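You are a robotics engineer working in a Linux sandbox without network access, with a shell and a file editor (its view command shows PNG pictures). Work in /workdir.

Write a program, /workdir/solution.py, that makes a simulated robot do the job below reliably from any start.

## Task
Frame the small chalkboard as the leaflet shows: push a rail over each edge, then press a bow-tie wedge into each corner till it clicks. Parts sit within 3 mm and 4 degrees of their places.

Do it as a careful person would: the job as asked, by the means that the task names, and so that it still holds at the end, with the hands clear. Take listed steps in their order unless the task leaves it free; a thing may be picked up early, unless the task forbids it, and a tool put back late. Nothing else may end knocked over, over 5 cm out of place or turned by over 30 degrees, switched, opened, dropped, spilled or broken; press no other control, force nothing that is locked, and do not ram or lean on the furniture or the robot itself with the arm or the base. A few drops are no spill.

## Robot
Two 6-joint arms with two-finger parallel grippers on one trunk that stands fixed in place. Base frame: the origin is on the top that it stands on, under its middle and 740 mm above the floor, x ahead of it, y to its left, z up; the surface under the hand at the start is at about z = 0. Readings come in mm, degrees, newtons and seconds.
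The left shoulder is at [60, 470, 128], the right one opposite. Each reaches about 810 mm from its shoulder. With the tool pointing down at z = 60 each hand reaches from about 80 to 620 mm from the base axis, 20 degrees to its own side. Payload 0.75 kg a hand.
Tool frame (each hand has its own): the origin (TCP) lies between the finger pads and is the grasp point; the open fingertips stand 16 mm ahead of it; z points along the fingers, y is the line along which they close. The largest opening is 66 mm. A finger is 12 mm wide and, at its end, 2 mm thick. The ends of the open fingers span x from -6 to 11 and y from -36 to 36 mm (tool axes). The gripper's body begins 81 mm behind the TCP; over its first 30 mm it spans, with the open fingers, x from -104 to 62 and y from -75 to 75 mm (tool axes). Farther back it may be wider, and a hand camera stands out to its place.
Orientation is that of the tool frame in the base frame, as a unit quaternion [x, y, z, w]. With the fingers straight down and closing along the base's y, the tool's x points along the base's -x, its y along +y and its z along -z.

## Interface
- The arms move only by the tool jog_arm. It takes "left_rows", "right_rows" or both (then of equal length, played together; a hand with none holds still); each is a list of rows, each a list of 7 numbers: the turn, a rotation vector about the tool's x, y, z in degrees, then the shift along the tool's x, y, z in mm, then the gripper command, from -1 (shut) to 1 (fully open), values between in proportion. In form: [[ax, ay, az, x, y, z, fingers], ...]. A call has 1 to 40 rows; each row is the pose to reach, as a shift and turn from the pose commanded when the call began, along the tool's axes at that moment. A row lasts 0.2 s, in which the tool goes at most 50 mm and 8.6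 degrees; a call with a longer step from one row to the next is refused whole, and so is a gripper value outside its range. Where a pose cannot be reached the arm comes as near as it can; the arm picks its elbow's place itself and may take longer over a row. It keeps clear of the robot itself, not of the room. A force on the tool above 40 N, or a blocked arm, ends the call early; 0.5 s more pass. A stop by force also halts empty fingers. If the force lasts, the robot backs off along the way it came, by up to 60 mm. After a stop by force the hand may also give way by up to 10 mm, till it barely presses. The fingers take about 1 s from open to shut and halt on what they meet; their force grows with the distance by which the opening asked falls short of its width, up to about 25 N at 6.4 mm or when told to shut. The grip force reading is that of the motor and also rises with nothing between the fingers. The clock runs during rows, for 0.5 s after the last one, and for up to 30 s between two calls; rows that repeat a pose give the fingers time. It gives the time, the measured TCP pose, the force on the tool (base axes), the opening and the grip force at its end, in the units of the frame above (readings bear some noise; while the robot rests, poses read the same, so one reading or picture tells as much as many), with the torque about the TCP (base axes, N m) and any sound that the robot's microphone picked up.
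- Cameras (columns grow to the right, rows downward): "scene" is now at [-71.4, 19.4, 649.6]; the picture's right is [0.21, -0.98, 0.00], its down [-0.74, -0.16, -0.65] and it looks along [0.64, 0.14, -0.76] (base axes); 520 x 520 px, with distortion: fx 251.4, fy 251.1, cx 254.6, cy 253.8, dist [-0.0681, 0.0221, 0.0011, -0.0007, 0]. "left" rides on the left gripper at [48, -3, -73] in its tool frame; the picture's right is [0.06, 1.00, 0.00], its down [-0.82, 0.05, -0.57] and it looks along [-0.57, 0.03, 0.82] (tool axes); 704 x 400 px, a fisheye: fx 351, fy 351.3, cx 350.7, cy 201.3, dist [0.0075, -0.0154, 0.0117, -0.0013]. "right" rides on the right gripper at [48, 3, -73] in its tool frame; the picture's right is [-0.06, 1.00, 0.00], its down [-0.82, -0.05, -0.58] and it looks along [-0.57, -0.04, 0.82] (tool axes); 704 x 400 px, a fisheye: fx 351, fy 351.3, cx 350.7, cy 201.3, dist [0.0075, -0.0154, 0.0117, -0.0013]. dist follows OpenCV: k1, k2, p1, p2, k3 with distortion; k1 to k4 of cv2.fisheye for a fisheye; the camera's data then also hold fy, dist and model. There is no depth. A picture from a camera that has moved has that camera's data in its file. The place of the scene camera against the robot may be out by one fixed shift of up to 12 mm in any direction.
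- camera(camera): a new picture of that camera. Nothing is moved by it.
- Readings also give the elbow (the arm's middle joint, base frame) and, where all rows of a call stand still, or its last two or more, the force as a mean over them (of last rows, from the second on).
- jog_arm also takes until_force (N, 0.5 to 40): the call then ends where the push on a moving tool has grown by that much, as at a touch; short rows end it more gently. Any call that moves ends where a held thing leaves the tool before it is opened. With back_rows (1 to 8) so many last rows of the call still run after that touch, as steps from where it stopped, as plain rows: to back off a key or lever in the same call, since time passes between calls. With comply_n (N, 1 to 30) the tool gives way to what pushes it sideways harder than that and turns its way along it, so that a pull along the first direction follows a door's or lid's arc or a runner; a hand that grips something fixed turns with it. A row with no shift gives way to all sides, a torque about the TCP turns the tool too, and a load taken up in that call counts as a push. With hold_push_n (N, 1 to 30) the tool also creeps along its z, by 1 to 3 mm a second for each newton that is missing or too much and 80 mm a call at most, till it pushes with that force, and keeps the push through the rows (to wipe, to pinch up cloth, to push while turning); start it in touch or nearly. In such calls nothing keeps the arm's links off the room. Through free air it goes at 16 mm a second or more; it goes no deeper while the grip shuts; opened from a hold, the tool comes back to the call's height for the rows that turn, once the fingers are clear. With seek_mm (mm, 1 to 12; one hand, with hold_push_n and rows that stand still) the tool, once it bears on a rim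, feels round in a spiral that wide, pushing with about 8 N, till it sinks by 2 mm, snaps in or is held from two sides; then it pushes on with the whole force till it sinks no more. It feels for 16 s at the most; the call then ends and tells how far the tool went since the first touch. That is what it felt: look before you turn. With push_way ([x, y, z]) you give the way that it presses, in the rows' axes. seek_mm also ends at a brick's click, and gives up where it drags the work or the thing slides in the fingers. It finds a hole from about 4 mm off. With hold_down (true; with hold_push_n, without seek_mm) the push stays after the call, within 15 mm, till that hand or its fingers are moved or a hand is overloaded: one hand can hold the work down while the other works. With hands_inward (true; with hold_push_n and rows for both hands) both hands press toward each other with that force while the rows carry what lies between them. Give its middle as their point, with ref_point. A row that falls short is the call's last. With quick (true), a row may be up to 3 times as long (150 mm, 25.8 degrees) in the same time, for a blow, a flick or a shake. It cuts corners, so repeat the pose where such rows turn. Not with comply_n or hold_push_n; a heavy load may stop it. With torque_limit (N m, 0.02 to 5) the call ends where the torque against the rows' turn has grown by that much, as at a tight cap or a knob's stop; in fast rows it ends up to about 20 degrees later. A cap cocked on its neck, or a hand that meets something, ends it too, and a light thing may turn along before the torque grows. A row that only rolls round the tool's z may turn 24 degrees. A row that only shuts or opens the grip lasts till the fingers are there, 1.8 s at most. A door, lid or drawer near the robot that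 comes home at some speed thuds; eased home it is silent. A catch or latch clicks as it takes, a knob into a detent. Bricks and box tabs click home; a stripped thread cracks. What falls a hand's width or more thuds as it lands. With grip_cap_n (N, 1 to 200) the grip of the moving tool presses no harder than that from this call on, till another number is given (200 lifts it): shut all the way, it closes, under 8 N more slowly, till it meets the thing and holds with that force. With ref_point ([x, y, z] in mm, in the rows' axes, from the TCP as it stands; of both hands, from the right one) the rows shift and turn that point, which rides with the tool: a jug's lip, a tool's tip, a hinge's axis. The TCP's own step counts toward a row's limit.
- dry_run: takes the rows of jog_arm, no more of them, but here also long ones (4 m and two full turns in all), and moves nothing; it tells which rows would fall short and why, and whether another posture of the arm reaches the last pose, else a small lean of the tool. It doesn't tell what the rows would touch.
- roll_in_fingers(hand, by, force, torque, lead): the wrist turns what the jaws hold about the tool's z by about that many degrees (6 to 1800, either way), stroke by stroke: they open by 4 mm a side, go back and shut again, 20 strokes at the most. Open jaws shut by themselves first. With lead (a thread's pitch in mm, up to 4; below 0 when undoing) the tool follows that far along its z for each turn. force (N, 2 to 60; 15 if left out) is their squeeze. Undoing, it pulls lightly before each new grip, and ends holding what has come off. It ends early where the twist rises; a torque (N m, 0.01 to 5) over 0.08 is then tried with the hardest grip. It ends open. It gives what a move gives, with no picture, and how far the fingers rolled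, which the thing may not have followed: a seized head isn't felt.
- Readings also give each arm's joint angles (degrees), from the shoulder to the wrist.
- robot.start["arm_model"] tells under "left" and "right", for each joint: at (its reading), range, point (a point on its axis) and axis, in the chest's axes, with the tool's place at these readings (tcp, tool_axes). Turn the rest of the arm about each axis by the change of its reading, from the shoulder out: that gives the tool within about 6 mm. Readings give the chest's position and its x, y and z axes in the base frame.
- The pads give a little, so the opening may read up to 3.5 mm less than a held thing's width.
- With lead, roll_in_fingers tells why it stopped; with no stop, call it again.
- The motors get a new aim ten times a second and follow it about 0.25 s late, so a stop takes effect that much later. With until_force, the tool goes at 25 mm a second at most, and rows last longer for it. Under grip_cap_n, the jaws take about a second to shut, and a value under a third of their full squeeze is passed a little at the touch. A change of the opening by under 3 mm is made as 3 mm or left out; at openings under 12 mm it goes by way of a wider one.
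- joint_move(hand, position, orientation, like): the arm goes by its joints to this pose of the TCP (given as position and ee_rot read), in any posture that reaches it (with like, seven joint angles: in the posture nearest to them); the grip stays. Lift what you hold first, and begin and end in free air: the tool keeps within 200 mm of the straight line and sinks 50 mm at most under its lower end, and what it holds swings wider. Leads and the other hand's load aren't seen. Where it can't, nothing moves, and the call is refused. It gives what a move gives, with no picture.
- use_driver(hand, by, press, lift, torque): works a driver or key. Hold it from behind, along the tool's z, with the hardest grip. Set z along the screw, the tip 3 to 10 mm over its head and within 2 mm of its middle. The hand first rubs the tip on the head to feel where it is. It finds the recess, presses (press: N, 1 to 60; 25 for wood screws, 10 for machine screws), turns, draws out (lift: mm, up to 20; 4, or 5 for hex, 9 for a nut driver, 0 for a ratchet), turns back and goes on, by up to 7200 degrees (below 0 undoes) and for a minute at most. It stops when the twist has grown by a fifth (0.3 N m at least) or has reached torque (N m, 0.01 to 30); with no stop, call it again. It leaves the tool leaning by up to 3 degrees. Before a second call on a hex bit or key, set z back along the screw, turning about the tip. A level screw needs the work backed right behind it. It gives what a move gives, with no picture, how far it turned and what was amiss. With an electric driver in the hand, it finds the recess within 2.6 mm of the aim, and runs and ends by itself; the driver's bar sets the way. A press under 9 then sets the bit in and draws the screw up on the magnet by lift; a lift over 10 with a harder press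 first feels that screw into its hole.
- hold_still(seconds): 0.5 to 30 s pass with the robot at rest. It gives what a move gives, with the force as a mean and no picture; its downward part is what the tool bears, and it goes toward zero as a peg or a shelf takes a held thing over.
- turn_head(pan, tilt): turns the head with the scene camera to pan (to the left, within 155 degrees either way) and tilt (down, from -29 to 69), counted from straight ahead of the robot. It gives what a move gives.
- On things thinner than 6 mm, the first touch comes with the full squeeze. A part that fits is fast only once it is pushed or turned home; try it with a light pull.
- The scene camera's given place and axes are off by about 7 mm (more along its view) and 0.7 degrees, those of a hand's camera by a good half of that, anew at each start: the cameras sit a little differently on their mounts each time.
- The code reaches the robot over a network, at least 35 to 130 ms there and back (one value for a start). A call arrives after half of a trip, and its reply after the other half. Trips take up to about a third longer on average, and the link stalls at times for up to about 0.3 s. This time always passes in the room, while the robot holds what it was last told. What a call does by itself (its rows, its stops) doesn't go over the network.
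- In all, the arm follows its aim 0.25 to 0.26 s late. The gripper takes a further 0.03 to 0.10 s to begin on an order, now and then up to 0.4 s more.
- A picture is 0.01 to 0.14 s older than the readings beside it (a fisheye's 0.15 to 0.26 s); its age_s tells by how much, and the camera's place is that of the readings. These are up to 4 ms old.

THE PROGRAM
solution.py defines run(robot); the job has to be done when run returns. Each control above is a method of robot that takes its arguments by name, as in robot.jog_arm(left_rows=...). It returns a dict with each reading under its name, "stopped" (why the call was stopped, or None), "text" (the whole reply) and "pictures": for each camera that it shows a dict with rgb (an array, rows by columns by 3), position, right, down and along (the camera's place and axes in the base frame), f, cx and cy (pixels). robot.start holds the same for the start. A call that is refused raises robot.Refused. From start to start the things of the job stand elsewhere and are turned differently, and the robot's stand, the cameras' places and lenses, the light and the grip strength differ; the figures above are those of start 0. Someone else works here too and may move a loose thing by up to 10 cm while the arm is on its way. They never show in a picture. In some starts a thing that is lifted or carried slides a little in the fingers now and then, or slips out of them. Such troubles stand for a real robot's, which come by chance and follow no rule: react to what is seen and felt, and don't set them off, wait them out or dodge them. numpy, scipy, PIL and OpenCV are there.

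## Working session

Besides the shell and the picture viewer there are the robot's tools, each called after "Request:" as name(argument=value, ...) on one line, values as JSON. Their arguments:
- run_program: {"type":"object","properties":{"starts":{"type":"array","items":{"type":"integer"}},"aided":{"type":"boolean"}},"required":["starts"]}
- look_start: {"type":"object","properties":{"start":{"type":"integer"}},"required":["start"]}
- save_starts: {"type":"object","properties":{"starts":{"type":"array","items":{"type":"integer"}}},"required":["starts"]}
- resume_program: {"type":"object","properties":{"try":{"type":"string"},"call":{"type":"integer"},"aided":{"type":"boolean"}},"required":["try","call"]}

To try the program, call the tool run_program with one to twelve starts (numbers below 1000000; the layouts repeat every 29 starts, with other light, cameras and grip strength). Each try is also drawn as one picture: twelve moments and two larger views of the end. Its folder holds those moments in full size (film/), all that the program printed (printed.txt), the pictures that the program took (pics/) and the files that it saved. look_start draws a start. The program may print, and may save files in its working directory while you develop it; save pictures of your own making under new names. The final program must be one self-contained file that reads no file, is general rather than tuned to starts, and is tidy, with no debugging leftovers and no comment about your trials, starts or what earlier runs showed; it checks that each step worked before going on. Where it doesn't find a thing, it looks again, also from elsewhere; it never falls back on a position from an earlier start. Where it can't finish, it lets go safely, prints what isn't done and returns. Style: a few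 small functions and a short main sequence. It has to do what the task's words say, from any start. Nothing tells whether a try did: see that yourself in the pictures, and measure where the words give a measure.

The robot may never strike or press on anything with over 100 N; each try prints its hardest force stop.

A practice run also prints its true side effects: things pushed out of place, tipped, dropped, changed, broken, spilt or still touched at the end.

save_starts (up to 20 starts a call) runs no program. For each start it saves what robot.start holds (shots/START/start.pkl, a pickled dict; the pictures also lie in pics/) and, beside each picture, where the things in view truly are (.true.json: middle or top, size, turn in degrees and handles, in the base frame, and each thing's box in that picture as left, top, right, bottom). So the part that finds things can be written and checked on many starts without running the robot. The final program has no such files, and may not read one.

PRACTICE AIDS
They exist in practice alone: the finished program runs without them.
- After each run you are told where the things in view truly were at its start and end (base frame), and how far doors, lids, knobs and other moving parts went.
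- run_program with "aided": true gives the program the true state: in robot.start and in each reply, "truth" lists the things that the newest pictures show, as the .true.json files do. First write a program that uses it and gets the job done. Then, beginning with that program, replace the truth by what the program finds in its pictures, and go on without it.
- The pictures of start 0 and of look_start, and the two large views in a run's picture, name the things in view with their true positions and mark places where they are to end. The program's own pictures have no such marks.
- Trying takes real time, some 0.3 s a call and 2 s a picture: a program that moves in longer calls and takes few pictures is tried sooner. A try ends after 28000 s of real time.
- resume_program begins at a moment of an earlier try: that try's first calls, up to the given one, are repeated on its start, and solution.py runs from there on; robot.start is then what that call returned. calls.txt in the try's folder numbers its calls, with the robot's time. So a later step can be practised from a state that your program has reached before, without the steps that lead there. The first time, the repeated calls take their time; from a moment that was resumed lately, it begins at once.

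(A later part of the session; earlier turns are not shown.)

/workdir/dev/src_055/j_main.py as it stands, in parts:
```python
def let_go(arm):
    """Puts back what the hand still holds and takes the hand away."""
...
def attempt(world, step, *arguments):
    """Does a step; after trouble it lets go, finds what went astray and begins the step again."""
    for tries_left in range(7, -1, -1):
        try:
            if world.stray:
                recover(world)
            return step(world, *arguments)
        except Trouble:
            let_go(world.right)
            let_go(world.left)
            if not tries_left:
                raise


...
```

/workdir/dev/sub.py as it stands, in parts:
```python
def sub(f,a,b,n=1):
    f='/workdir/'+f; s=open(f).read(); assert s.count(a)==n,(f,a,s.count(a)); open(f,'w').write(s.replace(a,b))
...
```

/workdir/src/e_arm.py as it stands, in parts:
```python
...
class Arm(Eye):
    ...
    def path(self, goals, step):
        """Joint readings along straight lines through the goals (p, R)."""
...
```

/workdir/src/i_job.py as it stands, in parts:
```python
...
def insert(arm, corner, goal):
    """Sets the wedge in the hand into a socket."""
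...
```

```bash
cd /workdir; cat src/d_world.py src/e_arm.py
```

```text
# ---------------------------------------------------------------- what is known

class World:
    """One joint estimate of the robot's errors and of the parts' poses, and what else stands about."""

    def __init__(self, robot):
        self.robot, self.x, self.cov = robot, np.zeros(0), np.zeros((0, 0))
        self.board, self.parts, self.rails, self.wedges = None, [], {}, {}
        self.room, self.stray, self.clicks = None, None, 0
        self.left, self.right, self.head = Arm(self, 'left'), Arm(self, 'right'), Head(self)

    def add(self, sigmas):
        self.x = np.append(self.x, np.zeros(len(sigmas)))
        self.cov = block_diag(self.cov, np.diag(np.square(sigmas)))
        return slice(len(self.x) - len(sigmas), len(self.x))

    def frame(self):
        return [self.board, *self.rails.values()]

    def loose(self, shape=None):
        placed = self.frame() + list(self.wedges.values())
        return [part for part in self.parts if part not in placed and shape in (None, part.shape)]

    def others(self, part):
        return [other for other in self.parts if other is not part]

    def allow_shift(self, sigma):
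        for part in self.frame():
            part.put(part.pose, sigma)

    def home(self, edge, out=0.0):
        """The pose of the rail of an edge, or that many mm short of it."""
        return shifted(shifted(self.board.pose, 0, 0, edge), 0, -92 - out)

    def centre_board(self):
        """Once its edges are hidden in the rails, the board is where they are."""
        offs = [relative(shifted(rail.pose, 0, 92, -edge), self.board.pose) for edge, rail in self.rails.items()]
        if (np.ptp(offs, axis=0) < [7, 7, 3]).all():
            self.board.put(shifted(self.board.pose, *np.median(offs, 0)), 0.5)

    def meeting(self, corner):
        """The two rails of a corner, which is named after the edge that it follows."""
        return self.rails[corner], self.rails[(corner + 90) % 360]

    def pockets(self, corner):
        """The wedge's pose in a corner by each of its two rails."""
        return [shifted(rail.pose, 90 * end, 2, 45 * end) for rail, end in zip(self.meeting(corner), (1, -1))]

    def socket(self, corner):
        one, other = self.pockets(corner)
        return shifted(one, *relative(other, one) / 2)


class Part:
    """A thing that lies flat at height z, with its pose (x, y, yaw) kept in the world's estimate."""

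    def __init__(self, world, shape, pose):
        self.world, self.shape, self.slot = world, shape, world.add(np.zeros(3))
        self.z, self.missed, self.tried = 0.0, False, []
        self.put(pose, 6)

    @property
    def pose(self):
        return self.world.x[self.slot].copy()

    def put(self, pose, sigma):
        """The part may have moved: it is now about at pose."""
        world = self.world
        world.x[self.slot] = pose
        world.cov[self.slot, self.slot] += np.diag([1, 1, 9 if self.shape is WEDGE else 0.5]) * sigma**2
        if self not in world.parts:
            world.parts.append(self)

    def points(self, pose=None):
        pose = self.pose if pose is None else pose
        return self.shape.points @ rz(pose[2]).T + on_mat(pose, self.z)

    def distance(self, points):
        return self.shape.distance((points - on_mat(self.pose, self.z)) @ rz(self.pose[2]))


def misfit(part, goal):
    """About how far the ends of a rail, or the board's corners, are from where they belong."""
    return norm(relative(part.pose, goal) * [1, 1, 1.6])


class Room:
    """The free space round all that is neither mat nor part, from one picture of the head camera."""
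    CELL, LEVEL = 5.0, 10.0

    def __init__(self, picture, parts):
        self.grid = grid_around((340, 130), 700, self.CELL)
        levels = np.arange(0, 300, self.LEVEL)
        standing = np.ones(self.grid.shape[:2], bool)
        for part in parts:
            standing &= ~covered(self.grid, part.shape, part.pose, 12)
        height = np.zeros(standing.shape)
        for z in levels:
            standing &= picture.from_above('mat', self.grid, z) < 0.2
            height += self.LEVEL * standing
        # Low things may be open at their edge, so they count as high as what is right behind it.
        low = (height > 25) & (height <= 200)
        height = np.where(low, maximum_filter(height * low, 13), height * (height > 200))
        # The tall things are leaflets, which lean back from their foot.
        behind_foot = np.zeros(height.shape)
        for k in range(1, height.shape[1]):
            behind_foot[:, k] = (behind_foot[:, k - 1] + self.CELL) * (height[:, k] > 0)
        beyond_mat = (height[:, abs(self.grid[0, :, 0] - 420) < 220] > 200).mean(1) > 0.9
        height = np.where(height > 200, np.minimum(height, 2 * behind_foot), height)
        # What stands on the next table keeps back from its edge.
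        height[beyond_mat] = np.minimum(height, 0.8 * self.CELL * distance_transform_edt(height))[beyond_mat]
        self.free = self.CELL * np.array([distance_transform_edt(height <= z) - distance_transform_edt(height > z)
                                          for z in levels - self.LEVEL * (levels > 0)], np.float32)

    def clearance(self, points):
        """Level distance from each point to the nearest obstacle of its height."""
        cells = (points - on_mat(self.grid[0, 0])) / [self.CELL, self.CELL, self.LEVEL]
        return map_coordinates(self.free, np.moveaxis(cells, -1, 0)[[2, 1, 0]], order=1, mode='nearest')


class Eye:
    """A camera whose errors are part of the world's estimate."""
    load = None

    def in_hand(self):
        return [self.load.seen()] if self.load else []

    def measure(self, picture, reach, part=None, offset=(0, 0)):
        """Fits the frame, and a part if one is given, to a picture; tells whether they are really there.

        The offset tells about how far from their places they seem to lie."""
        world, n = self.world, len(self.world.x)
        parts = list(dict.fromkeys([part or world.board] + world.frame()))
        everything = list(dict.fromkeys(parts + world.parts))
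        in_hand = self.in_hand()

        def placed(x):
            p, R = self.camera(x)
            p, R = p + x[n:n + 3], turn(x[n + 3:]) @ R
            return [(part.shape, R.T @ rz(x[part.slot][2]), R.T @ (on_mat(x[part.slot], part.z) - p))
                    for part in everything] + in_hand

        jitter = np.diag(np.square([0.3] * 3 + [0.1] * 3))
        x, cov, share, least = fit(picture, placed, np.append(world.x, np.zeros(6)), block_diag(world.cov, jitter),
                                   reach, len(parts), -np.pad(offset, (n, 4)))
        good = least > 0.45 if part else share > 0.5
        if good:
            world.x, world.cov = x[:n].copy(), cov[:n, :n]
        return good

    def measure_socket(self, picture, corner):
        """Measures the frame, and then each half of one socket by its rim alone."""
        rails = self.world.meeting(corner)

        def placed(x):
            p, R = self.camera()
            return [(pocket, R.T @ rz(rail.pose[2]), R.T @ (on_mat(rail.pose[:2] + shift) - p))
                    for pocket, rail, shift in zip(POCKETS, rails, x.reshape(2, 2))] + self.in_hand()

        for sigma, reach in (1.2, 10), (5, 36):
            self.world.allow_shift(sigma)
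            self.measure(picture, reach)
            x, _, share, _ = fit(picture, placed, np.zeros(4), np.eye(4), 6, 2)
            if share > 0.65:
                for rail, shift in zip(rails, x.reshape(2, 2)):
                    rail.put(rail.pose + [*shift, 0], 0.3)
                return True
        return False


class Head(Eye):
    def __init__(self, world):
        self.world, self.slot = world, world.add([9.0] * 3 + [0.7] * 3)
        self.pan = world.robot.start['head pan, tilt'][0]

    def picture(self, pan=0, tilt=55):
        self.world.robot.turn_head(pan=self.pan + pan, tilt=tilt)
        picture = Picture(self.world.robot.camera(camera='scene')['pictures']['scene'])
        self.stated = picture.p, picture.R
        picture.p, picture.R = self.camera()
        return picture

    def camera(self, x=None):
        errors = (self.world.x if x is None else x)[self.slot]
        return self.stated[0] + errors[:3], self.stated[1] @ turn(errors[3:])


# ---------------------------------------------------------------- arms

def short_steps(poses):
    """The poses after the first, with more put in where a step is too long for one row."""
    for (p0, R0), (p1, R1) in zip(poses, poses[1:]):
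        spin = rotvec(R1 @ R0.T)
        n = int(max(norm(p1 - p0) / 48, norm(spin) / 8.3)) + 1
        yield from ((p0 + (p1 - p0) * k, turn(spin * k) @ R0) for k in np.arange(1, n + 1) / n)


class Arm(Eye):
    """An arm with its camera. Poses are true ones: the readings plus the calibrated errors."""

    def __init__(self, world, name):
        self.world, self.robot, self.name = world, world.robot, name
        self.side = 1 if name == 'left' else -1
        self.base = on_mat(SHOULDER * [1, self.side, 1])
        # Errors of the six joints, of the shoulder's place, and of the camera's place and axes.
        self.slot = world.add([2.5] * 6 + [3.0] * 2 + [3.0, 3.0, 7.0] + [0.5] * 3)
        self.grip, self.holding, self.calibrated = 1.0, False, False
        self.read(self.robot.start)
        self.command = self.reading
        picture = Picture(self.robot.start['pictures'][name])
        p, R = self.reading
        self.mount = np.array([47.6, -2.9 * self.side, -73.1]), R.T @ picture.R

    def read(self, reply):
        self.reply = reply
        self.reading = (np.array(reply[self.name + '_position'], float),
                        Rotation.from_quat(reply[self.name + '_ee_rot']).as_matrix())
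        self.q = inverse(self.side, *self.reading)
        self.width = reply[self.name + '_gripper_width']
        self.force = np.array(reply[self.name + '_ft_force'], float)
        self.world.clicks += 'snap' in reply.get('text', '')

    def pose_at(self, q, x=None):
        errors = (self.world.x if x is None else x)[self.slot]
        p, R = forward(self.side, q + errors[:6])
        return p + on_mat(errors[6:]), R

    def pose(self, x=None):
        return self.pose_at(self.q, x)

    def joints(self, p, R):
        """The joint readings at which the tool is truly at this pose."""
        errors = self.world.x[self.slot]
        return inverse(self.side, p - on_mat(errors[6:]), R) - errors[:6]

    def camera_in_hand(self, x=None):
        errors = (self.world.x if x is None else x)[self.slot]
        t, M = self.mount
        return t + M @ errors[8:11], M @ turn(errors[11:])

    def camera(self, x=None):
        (p, R), (t, M) = self.pose(x), self.camera_in_hand(x)
        return p + R @ t, R @ M

    def picture(self, data=None):
        """A picture from the hand with the fingers masked."""
        picture = Picture(data or self.robot.camera(camera=self.name)['pictures'][self.name])
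        picture.p, picture.R = self.camera()
        t, M = self.camera_in_hand()
        for sign in (-1, 1):
            h = self.width / 2
            root = [(x, sign * (h + y), z) for x, y, z in
                    [(18, 27, -30), (22, 60, -42), (10, 150, -50), (-40, 150, -50), (-30, 7, -50), (-20, 9, -70)]]
            picture.hide((np.array(finger_tip(sign, self.width) + root) - t) @ M, 4)
        return picture

    def find_fingers(self, pictures):
        """Calibrates the camera's place on the hand by the open fingertips."""
        world = self.world
        picture = Picture({**pictures[0], 'rgb': np.max([data['rgb'] for data in pictures], 0)})

        def placed(x):
            t, M = self.camera_in_hand(x)
            return [(FINGERS, M.T, M.T @ (x[-3:] - t))]

        x, cov, share, _ = fit(picture, placed, np.append(world.x, np.zeros(3)),
                               block_diag(world.cov, 0.1 * np.eye(3)), 36)
        if share > 0.4:
            world.x, world.cov = x[:-3], cov[:-3, :-3]
        return share > 0.4

    @staticmethod
    def friction(q):
        """How far each joint rests from its command after rising and after falling angles."""
        lever = (ry(q[1]) @ UPPER_ARM)[0] / FOREARM
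        return np.array([[-0.1, -0.7 + 0.7 * lever, -0.48, -0.15, -0.22, -0.18],
                         [0.1, 0.9 + 1.3 * lever, 0.44, 0.15, 0.3, 0.22]])

    def rows(self, poses):
        """Rows for a series of poses. Past half a turn, the rotation vector keeps its direction."""
        (p0, R0), spin, rows = self.command, np.zeros(3), []
        for p, R in poses:
            short = rotvec(R0.T @ R)
            spin = min(short, short * (1 - 360 / (norm(short) + 1e-9)), key=lambda vector: norm(vector - spin))
            rows.append([*spin.tolist(), *(R0.T @ (p - p0)).tolist(), self.grip])
        return rows

    @property
    def aim(self):
        return inverse(self.side, *self.command)

    def send(self, aims, **options):
        """Commands joint angles as they are; tells whether the arm went through all of them."""
        poses = list(short_steps([self.command] + [forward(self.side, aim) for aim in aims]))
        for k in range(0, len(poses), 40):
            self.read(self.robot.jog_arm(**{self.name + '_rows': self.rows(poses[k:k + 40])}, **options))
            if self.reply['stopped'] or 'out of reach' in self.reply['text']:
                self.command = self.reading
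                if 'left the tool' in self.reply['text']:
                    self.holding = False
                    raise Trouble('a part slipped out of the fingers')
                return False
            self.command = poses[k:k + 40][-1]
        return True

    def path(self, goals, step):
        """Joint readings along straight lines through the goals (p, R)."""
        p0, q0, path = self.pose()[0], self.q, []
        for p, R in goals:
            q1 = self.joints(p, R)
            n = int(max(norm(p - p0) / step, abs(q1 - q0).max() * 5 / step)) + 1
            path += [self.joints(p0 + (p - p0) * k, self.pose_at(q0 + (q1 - q0) * k)[1])
                     for k in np.arange(1, n + 1) / n]
            p0, q0 = p, q1
        return path

    def at_ease(self, q):
        """The command under which the joints stay at q with nothing pulling on them."""
        return q - self.friction(q).mean(0)

    def move(self, *goals, step=25.0, until_force=None):
        """Goes through the goals with each joint's friction allowed for.

        A move in free air ends at ease, and its miss corrects what is taken to be the robot's command."""
        start = last = self.q
        lag, aims = self.q - self.aim, []
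        for q in self.path(goals, step):
            needed = np.where(q > last, *self.friction(q))
            moves = abs(q - last) > 0.05 + 0.1 * abs(needed - lag)
            lag, last = np.where(moves, needed, lag), np.where(moves, q, last)
            aims.append(last - lag)
        if until_force:
            self.send(aims + aims[-1:], until_force=until_force)
        elif self.send(aims + 3 * aims[-1:] + [self.at_ease(last)]):
            self.command = forward(self.side, self.aim + 0.4 * np.clip(self.q - last, -1, 1) * (last != start))

    def reach(self, p, R, within):
        """Goes to a pose in free air, and corrects what it misses by unless it has come down on something."""
        for _ in range(4):
            self.move((p, R), step=10)
            miss = self.pose()[0] - p
            if norm(miss * [1, 1, 0.4]) < within:
                return
            if self.reply['stopped'] or miss[2] > 5 and self.force[2] > 12:
                break
        raise Trouble(f'the {self.name} hand does not get where it is to go')

    def place(self, point, turns=0):
        """Where a point of the hand is, or would be after some turns of the joints."""
        p, R = self.pose_at(self.q + turns)
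        return p + R @ point

    def line_up(self, point, target, within):
        """Turns the wrist till bowing the shoulder would take a point of the hand through a target.

        The joints stick in short moves, so each correction takes a run-up and ends at ease."""
        joints = np.eye(6)[[1, 3, 4]]
        for _ in range(10):
            rates = np.array([self.place(point, 0.1 * joint) - self.place(point) for joint in joints]) / 0.1
            turns = np.linalg.solve(rates.T, target - self.place(point))
            off = (abs(turns) * norm(rates) > within) * [0, 1, 1]
            if not off.any():
                return
            aim = self.aim + 0.7 * (turns * off) @ joints
            self.send([aim + k * off @ joints for k in (-1.3, -1.3, -1.3, -0.5, 0.25, 0.25, 0.25, 0.25, 0, 0)])

    def nudge(self, point, shift):
        """Moves a point of the hand by (x, y, yaw) with the wrist alone, which is finer than the whole arm."""
        def pose(turns=0):
            return np.append(self.place(point, turns)[:2], bearing(self.pose_at(self.q + turns)[1][:, 1]))

        wrist, goal = np.eye(6)[3:], pose() + shift
        rates = np.array([wrap(pose(0.1 * joint) - pose()) for joint in wrist]) / 0.1
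        for _ in range(3):
            lead = (self.aim - self.q)[3:]
            turns = np.clip(lead + 0.7 * np.linalg.solve(rates.T, wrap(goal - pose())), -1.5, 1.5) - lead
            self.send(3 * [self.aim + turns @ wrist])

    def poise(self):
        """Sets the shoulder's command so that the hand is just about to sink."""
        self.send([self.aim + np.eye(6)[1] * (self.q - self.aim - self.friction(self.q)[0])])

    def bow(self, step, count):
        """Lowers the hand by the shoulder alone, on a line that friction cannot bend. Yields after each step."""
        self.poise()
        for _ in range(count):
            yield
            if not self.send(3 * [self.aim + step * np.eye(6)[1]]):
                break
        yield

    def stir(self):
        """Circles the wrist a little, so that what bears on a slope slides down it."""
        self.send([self.aim + min(k, 2, 16 - k) / 4 * np.array([0, 0, 0, 0.9 * np.cos(a), np.sin(a), 0])
                   for k, a in enumerate(np.arange(17) * np.pi / 4)])

    def ease(self):
        self.send(2 * [self.at_ease(self.q)])

    def open_to(self, width):
        self.grip = float(width / 33 - 1)
        self.send(4 * [self.aim])
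        self.holding = self.width > width + 5

    def effort(self, p, R):
        """How awkward a pose is: inf out of reach, high near obstacles and near the arm's limits."""
        q = self.joints(p, R)
        if not (q[1] < 67 and 35 < q[2] < 173 and 12 < q[4] < 122 and abs(q[3]) < 85 and abs(q[5]) < 170):
            return np.inf
        points = np.vstack([HAND_POINTS, self.load.points()]) if self.load else HAND_POINTS
        points = p + points @ R.T
        beside_base = norm((points - self.base)[:, :2]) - 80
        crowding = np.maximum(0, 18 - np.minimum(self.world.room.clearance(points), beside_base))
        too_low = np.maximum(0, 38 - np.delete(points[:, 2], np.flatnonzero(HAND_POINTS[:, 2] > -50)))
        return (crowding**2).sum() / 18 + too_low.sum() + 0.3 * max(0, 55 - q[2])

    def can_reach(self, p, R):
        """Asks the robot whether the arm would stay clear of itself at a pose, with a little to spare."""
        spare = 8 * rz(bearing(self.base - p))[:, 0]
        rows = self.rows([forward(self.side, q) for q in self.path([(p + spare, R)], 400)])
        return f'row {len(rows)}' not in self.robot.dry_run(**{self.name + '_rows': rows})['text']

    def route(self, p, R):
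        """Goals that lead to a pose, by way of open space where the hand or its load needs room to turn."""
        p0, R0 = self.pose()
        unavoidable = min(max(self.effort(p0, R0), self.effort(p, R)), 20)

        def goals(stops):
            return list(zip([*stops, p], (R0, R0, R, R)))

        def rated(stops):
            efforts = np.minimum([self.effort(*self.pose_at(q)) for q in self.path(goals(stops), 45)], 999)
            return efforts.sum() + 0.3 * len(efforts), efforts.max() < unavoidable + 3, stops

        open_space, rng = np.array([230.0, 200.0 * self.side, max(p0[2], p[2])]), np.random.default_rng(0)
        best = min((rated(np.array([p0, p0 + k * (open_space - p0), p + j * (open_space - p)]))
                    for k in (0, 0.3, 0.7) for j in (0, 0.3, 0.7)), key=lambda option: option[0])
        for _ in range(300):
            if best[1]:
                break
            stops = best[2] + rng.normal(size=3) * [45, 45, 25] * (rng.random((3, 1)) < 0.6)
            stops[:, 2] = stops[:, 2].clip(min(p0[2], p[2]))
            best = min(best, rated(stops), key=lambda option: option[0])
        return goals(best[2])

    def travel(self, p, R):
        self.move(*self.route(p, R))
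        if norm(self.pose()[0] - p) > 20:
            raise Trouble(f'the {self.name} arm did not get where it was to go')

    def park(self):
        p, R = self.pose()
        goal = np.array([250.0, 480.0, 290.0] if self.side > 0 else [240.0, -380.0, 260.0])
        if self.q[2] < 30:
            # On a straight path, an elbow that is nearly stretched may bend the wrong way.
            posture = np.insert(inverse(self.side, goal, DOWN), 2, 0).tolist()
            self.read(self.robot.joint_move(hand=self.name, position=goal.tolist(), orientation=[0, 1, 0, 0],
                                            like=posture))
            self.command = self.reading if self.reply['stopped'] else (goal, DOWN)
        elif norm(p - goal) > 30:
            drawn_back = p - 0.1 * on_mat(p - self.base)
            self.move((on_mat(p, max(p[2], 55)), R), (on_mat(drawn_back, max(p[2], 170)), R), (goal, DOWN))
```

```bash
cd /workdir; cat src/f_finding.py src/g_handling.py; cat dev/hooks.py
```

```text
# ---------------------------------------------------------------- finding the parts

def tool_axes(yaw, lean):
    """Fingers down and leaning away from the camera's side, which faces the direction yaw."""
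    return rz(yaw) @ ry(-lean) @ DOWN


def view(arm, target, yaw, lean, distance):
    """A picture of a point from some distance, or None if the arm cannot get there."""
    R = tool_axes(yaw, lean)
    p = target - R @ (distance * ry(-22) @ UP + arm.mount[0])
    if arm.effort(p, R) < 10 and arm.can_reach(p, R):
        arm.travel(p, R)
        return arm.picture()


def facing(arm, point):
    return bearing(point - arm.base)


def calibrate(arm):
    """Finds the arm's errors from its fingertips and from several views of the board."""
    world, good = arm.world, 0
    arm.open_to(66)
    if not arm.find_fingers([world.robot.start['pictures'][arm.name], arm.picture().data]):
        raise Trouble(f'the {arm.name} camera does not show the fingers')
    if arm is world.left:
        views = [(0, 0, 270), (-50, 0, 230), (-110, 0, 230), (-160, 0, 240), (-60, 15, 230), (50, -10, 230)]
    else:
        ahead = facing(arm, world.board.pose)
        views = [(ahead, 30, 380), (ahead - 28, 25, 330), (ahead + 28, 25, 330), (ahead, 10, 300)]
    for yaw, lean, distance in views:
        picture = view(arm, on_mat(world.board.pose, 10), yaw, lean, distance)
        if picture:
            _, pose = next(search(picture, BOARD, world.board.pose, 80, cell=3))
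            good += arm.measure(picture, 24, offset=(pose - world.board.pose)[:2])
    if good < 2:
        raise Trouble(f'the {arm.name} camera does not find the board')
    arm.calibrated = True


def use(arm):
    """Gets an arm ready for work, with the other one out of its way."""
    (arm.world.right if arm is arm.world.left else arm.world.left).park()
    if not arm.calibrated:
        calibrate(arm)
    return arm


def find_board(world):
    world.right.park()
    world.left.park()
    for pan, tilt in HEAD_VIEWS:
        picture = world.head.picture(pan, tilt)
        score, pose = next(search(picture, BOARD, np.array([330, 150]), 400, cell=3))
        if score > 0.55:
            world.board = Part(world, BOARD, [*pose[:2], wrap(pose[2], 90)])
            world.head.measure(picture, 4)
            world.room = Room(picture, [world.board])
            use(world.left)
            return
    raise Trouble('the board was not found')


def pictures_of_mat(world):
    """Pictures from the head and then, for as long as more are asked for, from the hands."""
    for pan, tilt in HEAD_VIEWS:
        yield world.head.picture(pan, tilt)
    for arm, x, y in [(world.left, 350, 100), (world.left, 450, 400), (world.left, 250, 350), (world.left, 320, 600),
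                      (world.left, 170, 100), (world.right, 250, -180), (world.right, 470, -170)]:
        target = np.array([x, y, 0.0])
        yield view(use(arm), target, facing(arm, target), 0, 300)


def follow_board(world, picture):
    """Notices if the board has been moved; its rails then count as loose."""
    before = world.board.pose
    score, pose = next(search(picture, BOARD, before, 130, cell=3))
    pose[2] = before[2] + wrap(pose[2] - before[2], 90)
    if score > 0.55 and misfit(world.board, pose) > 12 + 3 * len(world.rails):
        world.board.put(pose, 6)
        world.rails = {}
        world.head.measure(picture, 4)
        raise Trouble('the board has been moved')


def survey(world):
    """Finds all the loose parts anew."""
    world.right.park()
    world.left.park()
    pictures = filter(None, pictures_of_mat(world))
    overview = next(pictures)
    follow_board(world, overview)
    earlier = world.loose()
    world.parts = [part for part in world.parts if part not in earlier]
    for picture in itertools.chain([overview], pictures):
        for shape, least in (RAIL, 0.55), (WEDGE, 0.15):
            missing = 4 - sum(part.shape is shape for part in world.parts)
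            matches = search(picture, shape, np.array([330, 170]), 520, world.parts, cell=3)
            for _, pose in itertools.islice(itertools.takewhile(lambda m: m[0] > least, matches), missing):
                same = [part for part in earlier if part.shape is shape and norm((part.pose - pose)[:2]) < 8]
                if same:
                    world.parts.append(same[0])
                else:
                    Part(world, shape, pose)
        if picture is overview:
            world.room = Room(picture, world.parts)
        if len(world.parts) == 9:
            return
    raise Trouble('not all parts were found')


def look(arm, part):
    """Measures a part from close by; tells whether it lies as it was thought to."""
    world, picture, before = arm.world, arm.picture(), part.pose
    if not arm.measure(picture, 10, part):
        spin = 12 if part.shape is RAIL else 90
        score, pose = next(search(picture, part.shape, before, 24, world.others(part),
                                  (before[2] - spin, before[2] + spin + 1), 1.5))
        for along in (0, -10, 10):
            part.put(shifted(pose, along, 0), 3)
            if score > 0 and arm.measure(picture, 10, part):
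                break
        else:
            part.put(before, 3)
            world.rails = {edge: rail for edge, rail in world.rails.items() if rail is not part}
            if part.missed:
                world.stray = part
            part.missed = True
            raise Trouble('a part is not where it was')
    part.missed = False
    if part is world.stray:
        world.stray = None
    return norm((part.pose - before)[:2]) < 8 and abs(wrap(part.pose[2] - before[2])) < 12


# ---------------------------------------------------------------- handling a part

def hold_at(yaw, lean, height):
    """The tool's pose in a part's frame with the fingertips at a height."""
    M = tool_axes(yaw, lean)
    pad = UP * (height - 3 * M[2, 2] + 5 * abs(M[2, 0]))
    return pad - M @ (TIP - 3 * UP), M


def holds(yaws, height, dislike=0):
    """Holds at several leans, and how little each is liked."""
    return [(hold_at(yaw, lean, height), dislike + 0.2 * abs(lean))
            for yaw in yaws for lean in (0, 10, -10, 20, -20, 30, -30)]


HOLDS = {RAIL: holds((0, 180), 5), WEDGE: holds((90, 270), 4.5)}
PINCHES = holds((0, 180), 4, 3) + holds((45, 135, 225, 315), 4, 6)
WIDTH = {RAIL: 36, WEDGE: 28}
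OPENING = {RAIL: 43, WEDGE: 38}


def tool_pose(pose, hold, z):
    """Where the tool is when it holds a part whose underside is at height z."""
    return on_mat(pose, z) + rz(pose[2]) @ hold[0], rz(pose[2]) @ hold[1]


def hover(p, R):
    return p + 15 * UP - 35 * R[:, 2], R


class Load:
    """A part between the fingers."""

    def __init__(self, arm, part, axes, origin):
        self.arm, self.part, self.taken_at, self.origin = arm, part, arm.pose(), origin
        self.play, self.rocking = 0.8, 1.0
        p, R = arm.pose()
        self.R, self.t = R.T @ axes, R.T @ (origin - p)

    def hold(self):
        return -self.R.T @ self.t, self.R.T

    def pose(self):
        p, R = self.arm.pose()
        return np.append((p + R @ self.t)[:2], bearing((R @ self.R)[:, 0]))

    def points(self):
        return self.part.shape.points[::12] @ self.R.T + self.t

    def slid(self, x):
        return turn(x[3:]) @ self.R, TIP + turn(x[3:]) @ (self.t - TIP) + x[:3]

    def seen(self, x=np.zeros(6)):
        (R, t), (eye, M) = self.slid(x), self.arm.camera_in_hand()
        return self.part.shape, M.T @ R, M.T @ (t - eye)

    def measure(self, picture):
        """Finds how the part sits now: square between the fingers, where it can slide downward and rock."""
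        middle, gripped = self.part.shape.middle, self.R[:, abs(self.R[1]).argmax()]
        centre = (self.t + self.R @ middle) * [1, 0, 1]
        self.R = turn(np.degrees(np.cross(gripped, [0, np.sign(gripped[1]), 0]))) @ self.R
        self.t = centre - self.R @ middle
        down = -self.arm.pose()[1][2]
        leeway = block_diag(np.diag([self.play, 0.25, self.play])**2 + np.outer(down, down) / self.play,
                            np.diag([0.3, self.rocking, 0.3])**2)
        stayed, sank = (fit(picture, lambda x: [self.seen(x)], np.append(slide * down, np.zeros(3)), leeway, 16)
                        for slide in (0, 4))
        x, _, share, _ = sank if sank[2] > stayed[2] + 0.12 else stayed
        if share < 0.4:
            raise Trouble('a part slipped in the fingers')
        self.play, self.rocking = 0.2 if share > 0.7 else 0.8, 1.0
        self.R, self.t = self.slid(x)
        if (self.points() - TIP)[:, 2].min() > -3.5:
            raise Trouble('a part has slid to the fingertips')


def strain(arm, p, R, opening, near):
    """How awkward it is to bring the opened fingers down to a pose between the parts near it."""
    cost = arm.effort(p, R)
    if cost == np.inf:
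        return cost
    fingers = p + np.array([(x, sign * (opening / 2 + y), z) for x in (-4, 12) for sign in (-1, 1)
                            for y, z in ((2, 17), (5, 10), (10, 0))]) @ R.T
    return max(cost, arm.effort(*hover(p, R))) + sum(4 * max(0, 3 - other.distance(fingers).min()) for other in near)


def strain_at(arm, part, pose, hold, z):
    near = [other for other in arm.world.loose() if other is not part and other.distance(on_mat(pose)) < 50]
    return strain(arm, *tool_pose(pose, hold, z), OPENING[part.shape], near)


def picks(arms, part, choice):
    """(cost, arm, hold) of each way to pick a part up, best first. Holds like one that has failed cost more."""
    options = [(dislike + strain_at(arm, part, part.pose, hold, 0)
                + 15 * sum(norm(rotvec(hold[1] @ axes.T)) < 25 for axes in part.tried), arm, hold)
               for arm in arms for hold, dislike in choice]
    return sorted((option for option in options if option[0] < 150), key=lambda option: option[0])


def ways(starts, part, goals, z):
    """(cost, arm, hold, goal) of each way to take a part from one of those picks to a goal at height z."""
    return [(cost + strain_at(arm, part, goal, hold, z), arm, hold, goal)
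            for cost, arm, hold in starts for goal in goals]


def free_spots(world, part):
    """Poses on the mat, clear of the frame and of all else: first those before the left arm, or between the two."""
    places = grid_around((230, 20), 480, 32).reshape(-1, 2)
    wanted = (280, 380) if part.pose[1] > 330 else (210, 0)
    for place in sorted(places[places[:, 0] > 100], key=lambda place: norm(place - wanted)):
        for yaw in range(0, 360, 45 if part.shape is RAIL else 30):
            pose = np.append(place, yaw)
            points = part.points(pose)[::6] * [1, 1, 0] + 8 * UP
            if (not covered(points, BOARD, world.board.pose, 72).any() and world.room.clearance(points).min() > 30
                    and all(other.distance(points).min() > 25 for other in world.others(part))):
                yield pose


def detours(world, part, goals, z):
    """Ways to a free spot from which the left hand can take a part on to the goals."""
    left, choice, found = world.left, HOLDS[part.shape], []
    starts = picks([left, world.right], part, choice + PINCHES * (part.shape is WEDGE))[:24]
    later = [dislike + min([strain_at(left, part, goal, hold, z) for goal in goals] or [0]) for hold, dislike in choice]
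    for spot in itertools.islice(free_spots(world, part), 150 * bool(starts)):
        onward = min(cost + strain_at(left, part, spot, hold, 0) for cost, (hold, _) in zip(later, choice))
        if onward < min(later) + 8:
            found += [(cost + onward + 12, *way) for cost, *way in ways(starts, part, [spot], 0)]
        if found and min(way[0] for way in found) < starts[0][0] + min(later) + 14:
            break
    return found


def easiest(options, part, z, limit):
    """The arm, hold and goal of the cheapest way that keeps the robot clear of itself, or None."""
    refused = []
    for cost, arm, hold, goal in sorted(options, key=lambda way: way[0]):
        if cost < limit and (arm, id(hold)) not in refused:
            if not use(arm).can_reach(*tool_pose(part.pose, hold, 0)):
                refused.append((arm, id(hold)))
            elif arm.can_reach(*tool_pose(goal, hold, z)):
                return arm, hold, goal


def best_hold(arm, shape, pose, offset):
    """The least awkward hold, moved by an offset, on a part that stays where it is."""
    options = [((t + offset, M), dislike) for (t, M), dislike in HOLDS[shape]]
    for hold, _ in sorted(options, key=lambda o: strain(arm, *tool_pose(pose, o[0], 0), 0, []) + o[1]):
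        if arm.effort(*tool_pose(pose, hold, 0)) < 150 and arm.can_reach(*tool_pose(pose, hold, 0)):
            return hold
    raise Trouble('the frame is out of reach')


def go_over(arm, part, hold, wider=0):
    """Brings the open hand over a part; tells whether that lies as it was thought to."""
    use(arm).travel(*hover(*tool_pose(part.pose, hold, 0)))
    arm.open_to(OPENING[part.shape] + wider)
    return look(arm, part)


def clasp(arm, width, slack=3):
    arm.open_to(0)
    if abs(arm.width - width + 1) > slack:
        raise Trouble('the fingers missed a part')


def grasp(arm, p, R, width, slack=3):
    arm.reach(p + 20 * UP, R, within=1.8)
    for _ in range(3):
        arm.move((p, R), step=5, until_force=18)
        if arm.reply['stopped'] or arm.pose()[0][2] < p[2] + 1.5:
            break
    if norm(arm.pose()[0] - p) > 4:
        raise Trouble('the fingers met something beside a part')
    arm.ease()
    clasp(arm, width, slack)


def take(arm, part, axes, origin):
    """Lifts the part that the fingers have closed on. It counts as astray till it is seen to lie well again."""
    arm.load, arm.world.stray = Load(arm, part, axes, origin), part
    arm.world.parts = arm.world.others(part)
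    lift(arm)


def lift(arm):
    p, R = arm.pose()
    arm.move((p + 15 * UP, R), hover(p, R), step=10)


def carry(arm, goal, z):
    """Brings what the hand holds over a goal and sees how it sits in the fingers."""
    arm.travel(*hover(*tool_pose(goal, arm.load.hold(), z)))
    picture = arm.picture()
    arm.load.measure(picture)
    return picture


def release(arm, z=0.0):
    """Opens the fingers and takes the hand up."""
    part = arm.load.part
    part.put(arm.load.pose(), 1.5)
    arm.open_to(arm.width + 6)
    part.z, arm.load = z, None
    arm.world.allow_shift(0.7)
    lift(arm)


def set_down(arm, p, R):
    arm.reach(p + 27 * UP, R, within=2)
    arm.move((p - UP, R), step=5, until_force=18)
    if arm.pose()[0][2] > p[2] + 8:
        raise Trouble('something is in the way of a part')
    release(arm)


def fetch(world, part, goals, z, arms):
    """Picks a part up for one of the goals, first moving it to a free spot if need be.

    Gives the arm and the goal. Without goals the part is only moved out of the way."""
    for _ in range(8):
        direct = ways(picks(arms, part, HOLDS[part.shape]), part, goals, z)
        way = easiest(direct, part, z, 14) or easiest(direct + detours(world, part, goals, z), part, z, 150)
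        if not way:
            raise Trouble('a part is out of reach')
        arm, hold, goal = way
        # A wedge may turn between fingers that do not take it by its ends.
        pinched = any(hold is pinch for pinch, _ in PINCHES)
        if not go_over(arm, part, hold, 6 * pinched):
            continue
        part.tried.append(hold[1])
        grasp(arm, *tool_pose(part.pose, hold, 0), *((23, 13) if pinched else (WIDTH[part.shape], 3)))
        part.tried = []
        take(arm, part, rz(part.pose[2]), on_mat(part.pose))
        if not pinched:
            arm.load.measure(arm.picture())
        if any(goal is final for final in goals):
            return arm, goal
        if pinched:
            arm.travel(*hover(*tool_pose(goal, hold, 0)))
        else:
            carry(arm, goal, 0)
        set_down(arm, *tool_pose(goal, arm.load.hold(), 0))
        look(arm, part)
        if not goals:
            return None
    raise Trouble('a part could not be picked up')



import pickle, time, sys
np.set_printoptions(precision=2,suppress=True,linewidth=200)
LOG=[];MOV=[];TAG=[''];DEPTH=[0];OUT=open('trace.txt','w');WORLD=[None];NCALL=[0]
def note(*a):
    print(f'{NCALL[0]:3d}','  '*DEPTH[0],*a,file=OUT,flush=True)
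_fit=fit
def fit(*a):
    global LAST
    LAST=_fit(*a); return LAST
_picture=Arm.picture
def picture(self,data=None):
    P=_picture(self,data); d=dict(P.data); d['png']=cv2.imencode('.jpg',d.pop('rgb')[...,::-1],[1,97])[1]
    W=self.world; nm={BOARD:'B',RAIL:'R',WEDGE:'W'}
    LOG.append(dict(arm=self.name,data=d,reply={k:v for k,v in self.reply.items() if k not in('pictures','truth','arm_model')},x=W.x.copy(),cov=np.float32(W.cov),cam=(P.p,P.R),tag=TAG[0],call=NCALL[0],
        parts=[(nm[p.shape],p.slot,p.z) for p in W.parts],load=self.load and (nm[self.load.part.shape],self.load.R,self.load.t),after=[])); return P
Arm.picture=picture
def fmt(v):
    if isinstance(v,Part): return {BOARD:'B',RAIL:'R',WEDGE:'W'}[v.shape]+str(v.pose)
    if isinstance(v,Arm): return v.name
    if callable(v): return ''
    if isinstance(v,(World,Picture,Head,Load)): return ''
    if isinstance(v,tuple) and len(v)==2 and np.shape(v[1])==(3,3):
        M=v[1]@DOWN; return f'{v[0]}y{bearing(M[:,0]):.0f}l{np.degrees(np.arcsin(M[2,0])):.0f}s{np.degrees(np.arcsin(M[2,1])):.0f}'
    if np.shape(v) == (3,3) if isinstance(v,np.ndarray) else False:
        M=v@DOWN; return f'y{bearing(M[:,0]):.0f}l{np.degrees(np.arcsin(M[2,0])):.0f}s{np.degrees(np.arcsin(M[2,1])):.0f}'
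    if isinstance(v,(list,tuple)): return '('+' '.join(map(fmt,v[:4]))+')' if len(v)<9 else f'<{len(v)}>'
    if isinstance(v,float): return f'{v:.2f}'
    return str(v)
def traced(name):
    f=globals().get(name)
    if f is None: return
    def g(*a,**k):
        note(name,*map(fmt,a)); DEPTH[0]+=1; old=TAG[0]; TAG[0]=name; t=time.process_time()
        try: r=f(*a,**k)
        except Exception as e:
            note('!!',name,repr(e)); raise
        finally: DEPTH[0]-=1; TAG[0]=old
        if name=='locate': note(' ->',r and (r[0].round(2).tolist(),r[1]),'%.1fs'%(time.process_time()-t))
        if name in('easiest','look','detours','sink'): note(' ->',fmt(r),'%.1fs'%(time.process_time()-t))
        if name=='survey': note(' ->',*map(fmt,a[0].parts),'%.1fs'%(time.process_time()-t))
        return r
    g.__name__=name; globals()[name]=g
for n in 'calibrate survey look detours easiest grasp carry release set_down fetch steer fit_rail lay_rail fit_wedge insert sink press let_go recover locate lay_flat close_corner draw_out'.split(): traced(n)
_fb=follow_board
def follow_board(world,picture):
    s,p=next(search(picture,BOARD,world.board.pose,130,cell=3)); d=p-world.board.pose; note('board %.2f'%s,d[:2],'%.1f'%wrap(d[2],90)); _fb(world,picture)
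_measure=Eye.measure
def measure(self,picture,reach,part=None,**k):
    r=_measure(self,picture,reach,part,**k); W=self.world; parts=[part or W.board]+W.frame()
    if TAG[0] not in('insert','close_corner') or not r: note('measure',r,np.array(LAST[2:]),fmt(parts[0]),'jit %.2f %.2f'%(norm(LAST[0][-6:-3]),norm(LAST[0][-3:])),*([W.x[self.slot][:8]] if TAG[0]=='calibrate' else []),
       *([relative(W.rails[e].pose,W.home(e)) for e in W.rails] if TAG[0] in('steer','close_corners','insert') or part in W.rails.values() else []))
    if LOG and isinstance(self,Arm):
        LOG[-1]['x1']=LAST[0].copy(); LOG[-1]['parts1']=[({BOARD:'B',RAIL:'R',WEDGE:'W'}[p.shape],p.slot,p.z) for p in dict.fromkeys(parts+W.parts)]
    return r
_ms=Eye.measure_socket
def ms(self,picture,corner):
    r=_ms(self,picture,corner); W=self.world; note('   gaps',*[relative(*W.pockets(c)) for c in EDGES],'share %.2f'%LAST[2]); LOG[-1]['x1']=np.append(W.x,np.zeros(6)); return r
Eye.measure_socket=ms
_move=Arm.move
def move(self,*goals,**k):
    q0=self.q; c0=inverse(self.side,*self.command); _move(self,*goals,**k); r=not self.reply['stopped']; p,R=self.pose()
    MOV.append(dict(arm=self.name,q0=q0,c0=c0,goals=[self.joints(*g) for g in goals],q=self.q,cmd=inverse(self.side,*self.command),tag=TAG[0],load=bool(self.load),call=NCALL[0],ok=r,F=self.force))
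    if TAG[0] in('grasp','steer','set_down','insert','sink','press','fit_wedge') or not r: note('. move',r,'z %.1f'%goals[-1][0][2],'miss',p-goals[-1][0],rotvec(R@goals[-1][1].T),'F',self.force)
    return r
Arm.move=move
SND=[]; _send=Arm.send
def send(self,aims,**k):
    q0,a0=self.q,self.aim
    try: return _send(self,aims,**k)
    finally: SND.append(dict(arm=self.name,call=NCALL[0],q0=q0,a0=a0,aims=np.float32(aims[-6:]),q=self.q,F=self.force,by=sys._getframe(1).f_code.co_name,tag=TAG[0],load=bool(self.load),stopped=bool(self.reply['stopped']),J=self.reply[self.name+'_joint angles']))
Arm.send=send
_lu=Arm.line_up; _bow=Arm.bow; AIMED=[None]
def lateral(self):
    point,target=AIMED[0]; pl=lambda q:(lambda p,R:p+R@point)(*self.pose_at(q)); a=pl(self.q); d=pl(self.q+.1*np.eye(6)[1])-a
    return '[%.1f %.1f %.1f]'%(*(a+d*(target[2]-a[2])/d[2]-target)[:2],a[2])
def lu(self,point,target,within):
    AIMED[0]=point,target; n=NCALL[0]; _lu(self,point,target,within)
    if NCALL[0]>n or within<.4: note('. lined up',NCALL[0]-n,lateral(self))
def bow(self,*a):
    out=BOWED; out.clear()
    try:
        for _ in _bow(self,*a): out.append('%s F%.0f'%(lateral(self),self.force[2])); yield
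    finally: note('. bow',*out[-12:],'n',len(out))
_stir=Arm.stir; BOWED=[]
def stir_(self): _stir(self); BOWED.append('s%s F%.0f'%(lateral(self),self.force[2]))
_ot=Arm.open_to
def ot(self,w):
    _ot(self,w)
    if TAG[0]=='close_corner' and w<12: note('. open',w,self.width,self.reply['left_finger_force'],self.place(TIP))
_nudge=Arm.nudge
def nudge(self,point,shift):
    a=self.place(point); R=self.pose()[1]; _nudge(self,point,shift); note('. nudge',shift,'got',self.place(point)-a,'%.2f'%rotvec(self.pose()[1]@R.T)[2],'lead',(self.aim-self.q)[3:],'F',self.force)
Arm.nudge=nudge; Arm.line_up=lu; Arm.bow=bow; Arm.stir=stir_; Arm.open_to=ot
Eye.measure=measure
_lm=Load.measure
def lm(self,picture):
    try: return _lm(self,picture)
    finally:
        note('load',np.array(LAST[2:]),LAST[0],'w',self.arm.width); LOG[-1]['load1']=(LOG[-1]['load'][0],self.R,self.t)
Load.measure=lm
def extra(r): return [l for l in r['text'].split('\n') if l and not l.startswith(('left_','right_','chest','head','time_s','left joints','right joints','stops so'))]
class Spy:
    def __init__(s,r): s._r=r; s.start=r.start; s.Refused=r.Refused
    def __getattr__(s,n):
        def g(*a,**k):
            NCALL[0]+=1; r=getattr(s._r,n)(*a,**k)
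            if n in('jog_arm','hold_still','joint_move'):
                e=[l[:60] for l in extra(r) if not l.startswith(('stopped','mean','the force'))]
                if e or r['stopped']: note('  #',(r['stopped'] or '')[:330],e)
            return r
        return g
def truth(robot,names=('rail','board','wedge')):
    r=robot.camera(camera='scene')
    note('truth',[(t['name'][-4:],*map(int,t['centre']),int(t['yaw']),t['tilt']) for t in r.get('truth',[]) if t['name'].endswith(names)])
def snapshot(world,name):
    W=world; keep=W.robot; objs=[W,W.left,W.right]
    for o in objs: o.robot=None
    for A in objs[1:]: A.reply={k:v for k,v in A.reply.items() if k not in('pictures','truth','arm_model')}
    def enc(o):
        if isinstance(o,Shape): return ('shape',{BOARD:'BOARD',RAIL:'RAIL',WEDGE:'WEDGE'}[o])
        if isinstance(o,type) and o.__name__ in('World','Arm','Head','Part','Room','Load'): return ('shape',o.__name__)
    class P(pickle.Pickler):
        def persistent_id(s,o): return enc(o)
    import io,zlib
    free=W.room.free; W.room.free=np.int8(np.clip(free,-100,100).round()); grid=W.room.grid; W.room.grid=grid[:1,:1]
    b=io.BytesIO(); P(b,2).dump((W,NCALL[0])); open(name+'.snap','wb').write(zlib.compress(b.getvalue())); W.room.free=free; W.room.grid=grid
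    for o in objs: o.robot=keep
    note('SNAP',name)
def unsnap(robot):
    import io,zlib,base64
    class U(pickle.Unpickler):
        def persistent_load(s,k): return globals()[k[1]]
    W,NCALL[0]=U(io.BytesIO(zlib.decompress(base64.b64decode(SNAP)))).load(); W.room.free=np.float32(W.room.free)
    for o in (W,W.left,W.right): o.robot=robot
    if not W.right.calibrated: robot.start['pictures']=robot._r.camera(camera='right')['pictures']
    for k,v in dict(stray=None,clicks=0).items(): W.__dict__.setdefault(k,v)
    for A in (W.left,W.right): A.__dict__.setdefault('holding',False); A.base=on_mat(SHOULDER*[1,A.side,1])
    for p in W.parts: p.__dict__.setdefault('missed',False); p.__dict__.setdefault('tried',[])
    if W.step[0]=='g': W.step=('fit_wedge' if len(W.rails)==4 else 'fit_rail',W.step[1])
    return W
_attempt=attempt
def attempt(world,step,*a):
    if step is not find_board: world.step=(step.__name__,*a); snapshot(world,str(NCALL[0]))
    return _attempt(world,step,*a)
def go_on(robot):
    world=unsnap(robot); steps=[(f,e) for f in('fit_rail','fit_wedge') for e in EDGES]
    for f,e in steps[steps.index(world.step):]: attempt(world,globals()[f],e)
    world.left.park(); print('The chalkboard is framed.')
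_run=globals().get('run')
def run(robot):
    try: (globals().get('main') or _run)(Spy(robot))
    finally: pickle.dump(LOG,open('log.pkl','wb')); pickle.dump(MOV,open('mov.pkl','wb')); pickle.dump(SND,open('snd.pkl','wb')); print('cpu',time.process_time(),'calls',NCALL[0],'pics',len(LOG))
```

```bash
cd /workdir; cp -r src dev/src_059; python - <<'E'
import sys; sys.path.insert(0,'dev')
from sub import *
sub('src/j_main.py','''        except Trouble:
            let_go(world.right)''','''        except (Trouble, world.robot.Refused):
            let_go(world.right)''')
E
./build.sh dev/hooks.py; cat dev/sum.py
```

```text
1756 solution.py
undefined LAST in fit
undefined LAST in measure
undefined LAST in ms
undefined LAST in lm
undefined SNAP in unsnap
"""sum.py run: a short account of each try of a run"""
import sys,glob,re
for d in sorted(sum((glob.glob(f'/workdir/runs/{int(r.split("/")[0]):03d}_start'+(r+'/*').split('/')[1]) for r in sys.argv[1:]),[])):
    T=open(d+'/trace.txt').read().split('\n'); print('==',d[14:],open(d+'/printed.txt').read().strip().replace('\n',' | ')[-220:],end='')
    out=[];c=0
    for i,l in enumerate(T):
        w=l.split(); B=re.findall(r'\[([^\]]*)\]',l)
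        if len(w)<2: continue
        if w[1] in('fit_rail','fit_wedge'):
            out.append(f'\n  {w[0]} {w[1][4]}{w[2]}:' if w[1][4]=='w' or w[2]=='270' else f'| {w[0]} r{w[2]}:'); c=(270,0,90,180).index(int(w[2]))
        elif w[1]=='!!':
            m=l.split(None,3)[3]
            if not T[i-1].split()[1:2]==['!!']: out.append(f'[{w[0]} {w[2]} {m[9:-2] if m.startswith("Trouble") else m}]')
        elif w[1] in('detours','lay_flat','locate','steer','draw_out'): out.append(w[1][:3])
        elif w[1]=='gaps': out.append('(%.1f %.1f)'%tuple(map(float,B[c].split()[:2])))
        elif w[1]=='grasp' and w[2]=='right': out.append('R')
        elif w[1]=='sink':
            j=next((k for k in range(i,len(T)) if T[k].split()[1:2] in(['->'],['!!'])),None)
            out.append('sink%.1f'%float(T[j].split()[2])+'s'*T[j-1].count(' s[') if j and '->' in T[j] else 'sink')
        elif w[1]=='load':
            z=float(B[1].split()[2])
            if abs(z)>1.8: out.append(f'slid{z:.0f}')
        elif w[1]=='#' and 'snap' not in l: out.append(f'#{w[0]} '+l.split('#')[1].strip()[:60]+';')
        elif w[1]=='#': out.append('snapF'+re.findall(r'F(-?\d+)',T[i+1])[-1] if 'bow' in T[i+1] else 'snap?')
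    print(' '.join(out))
```

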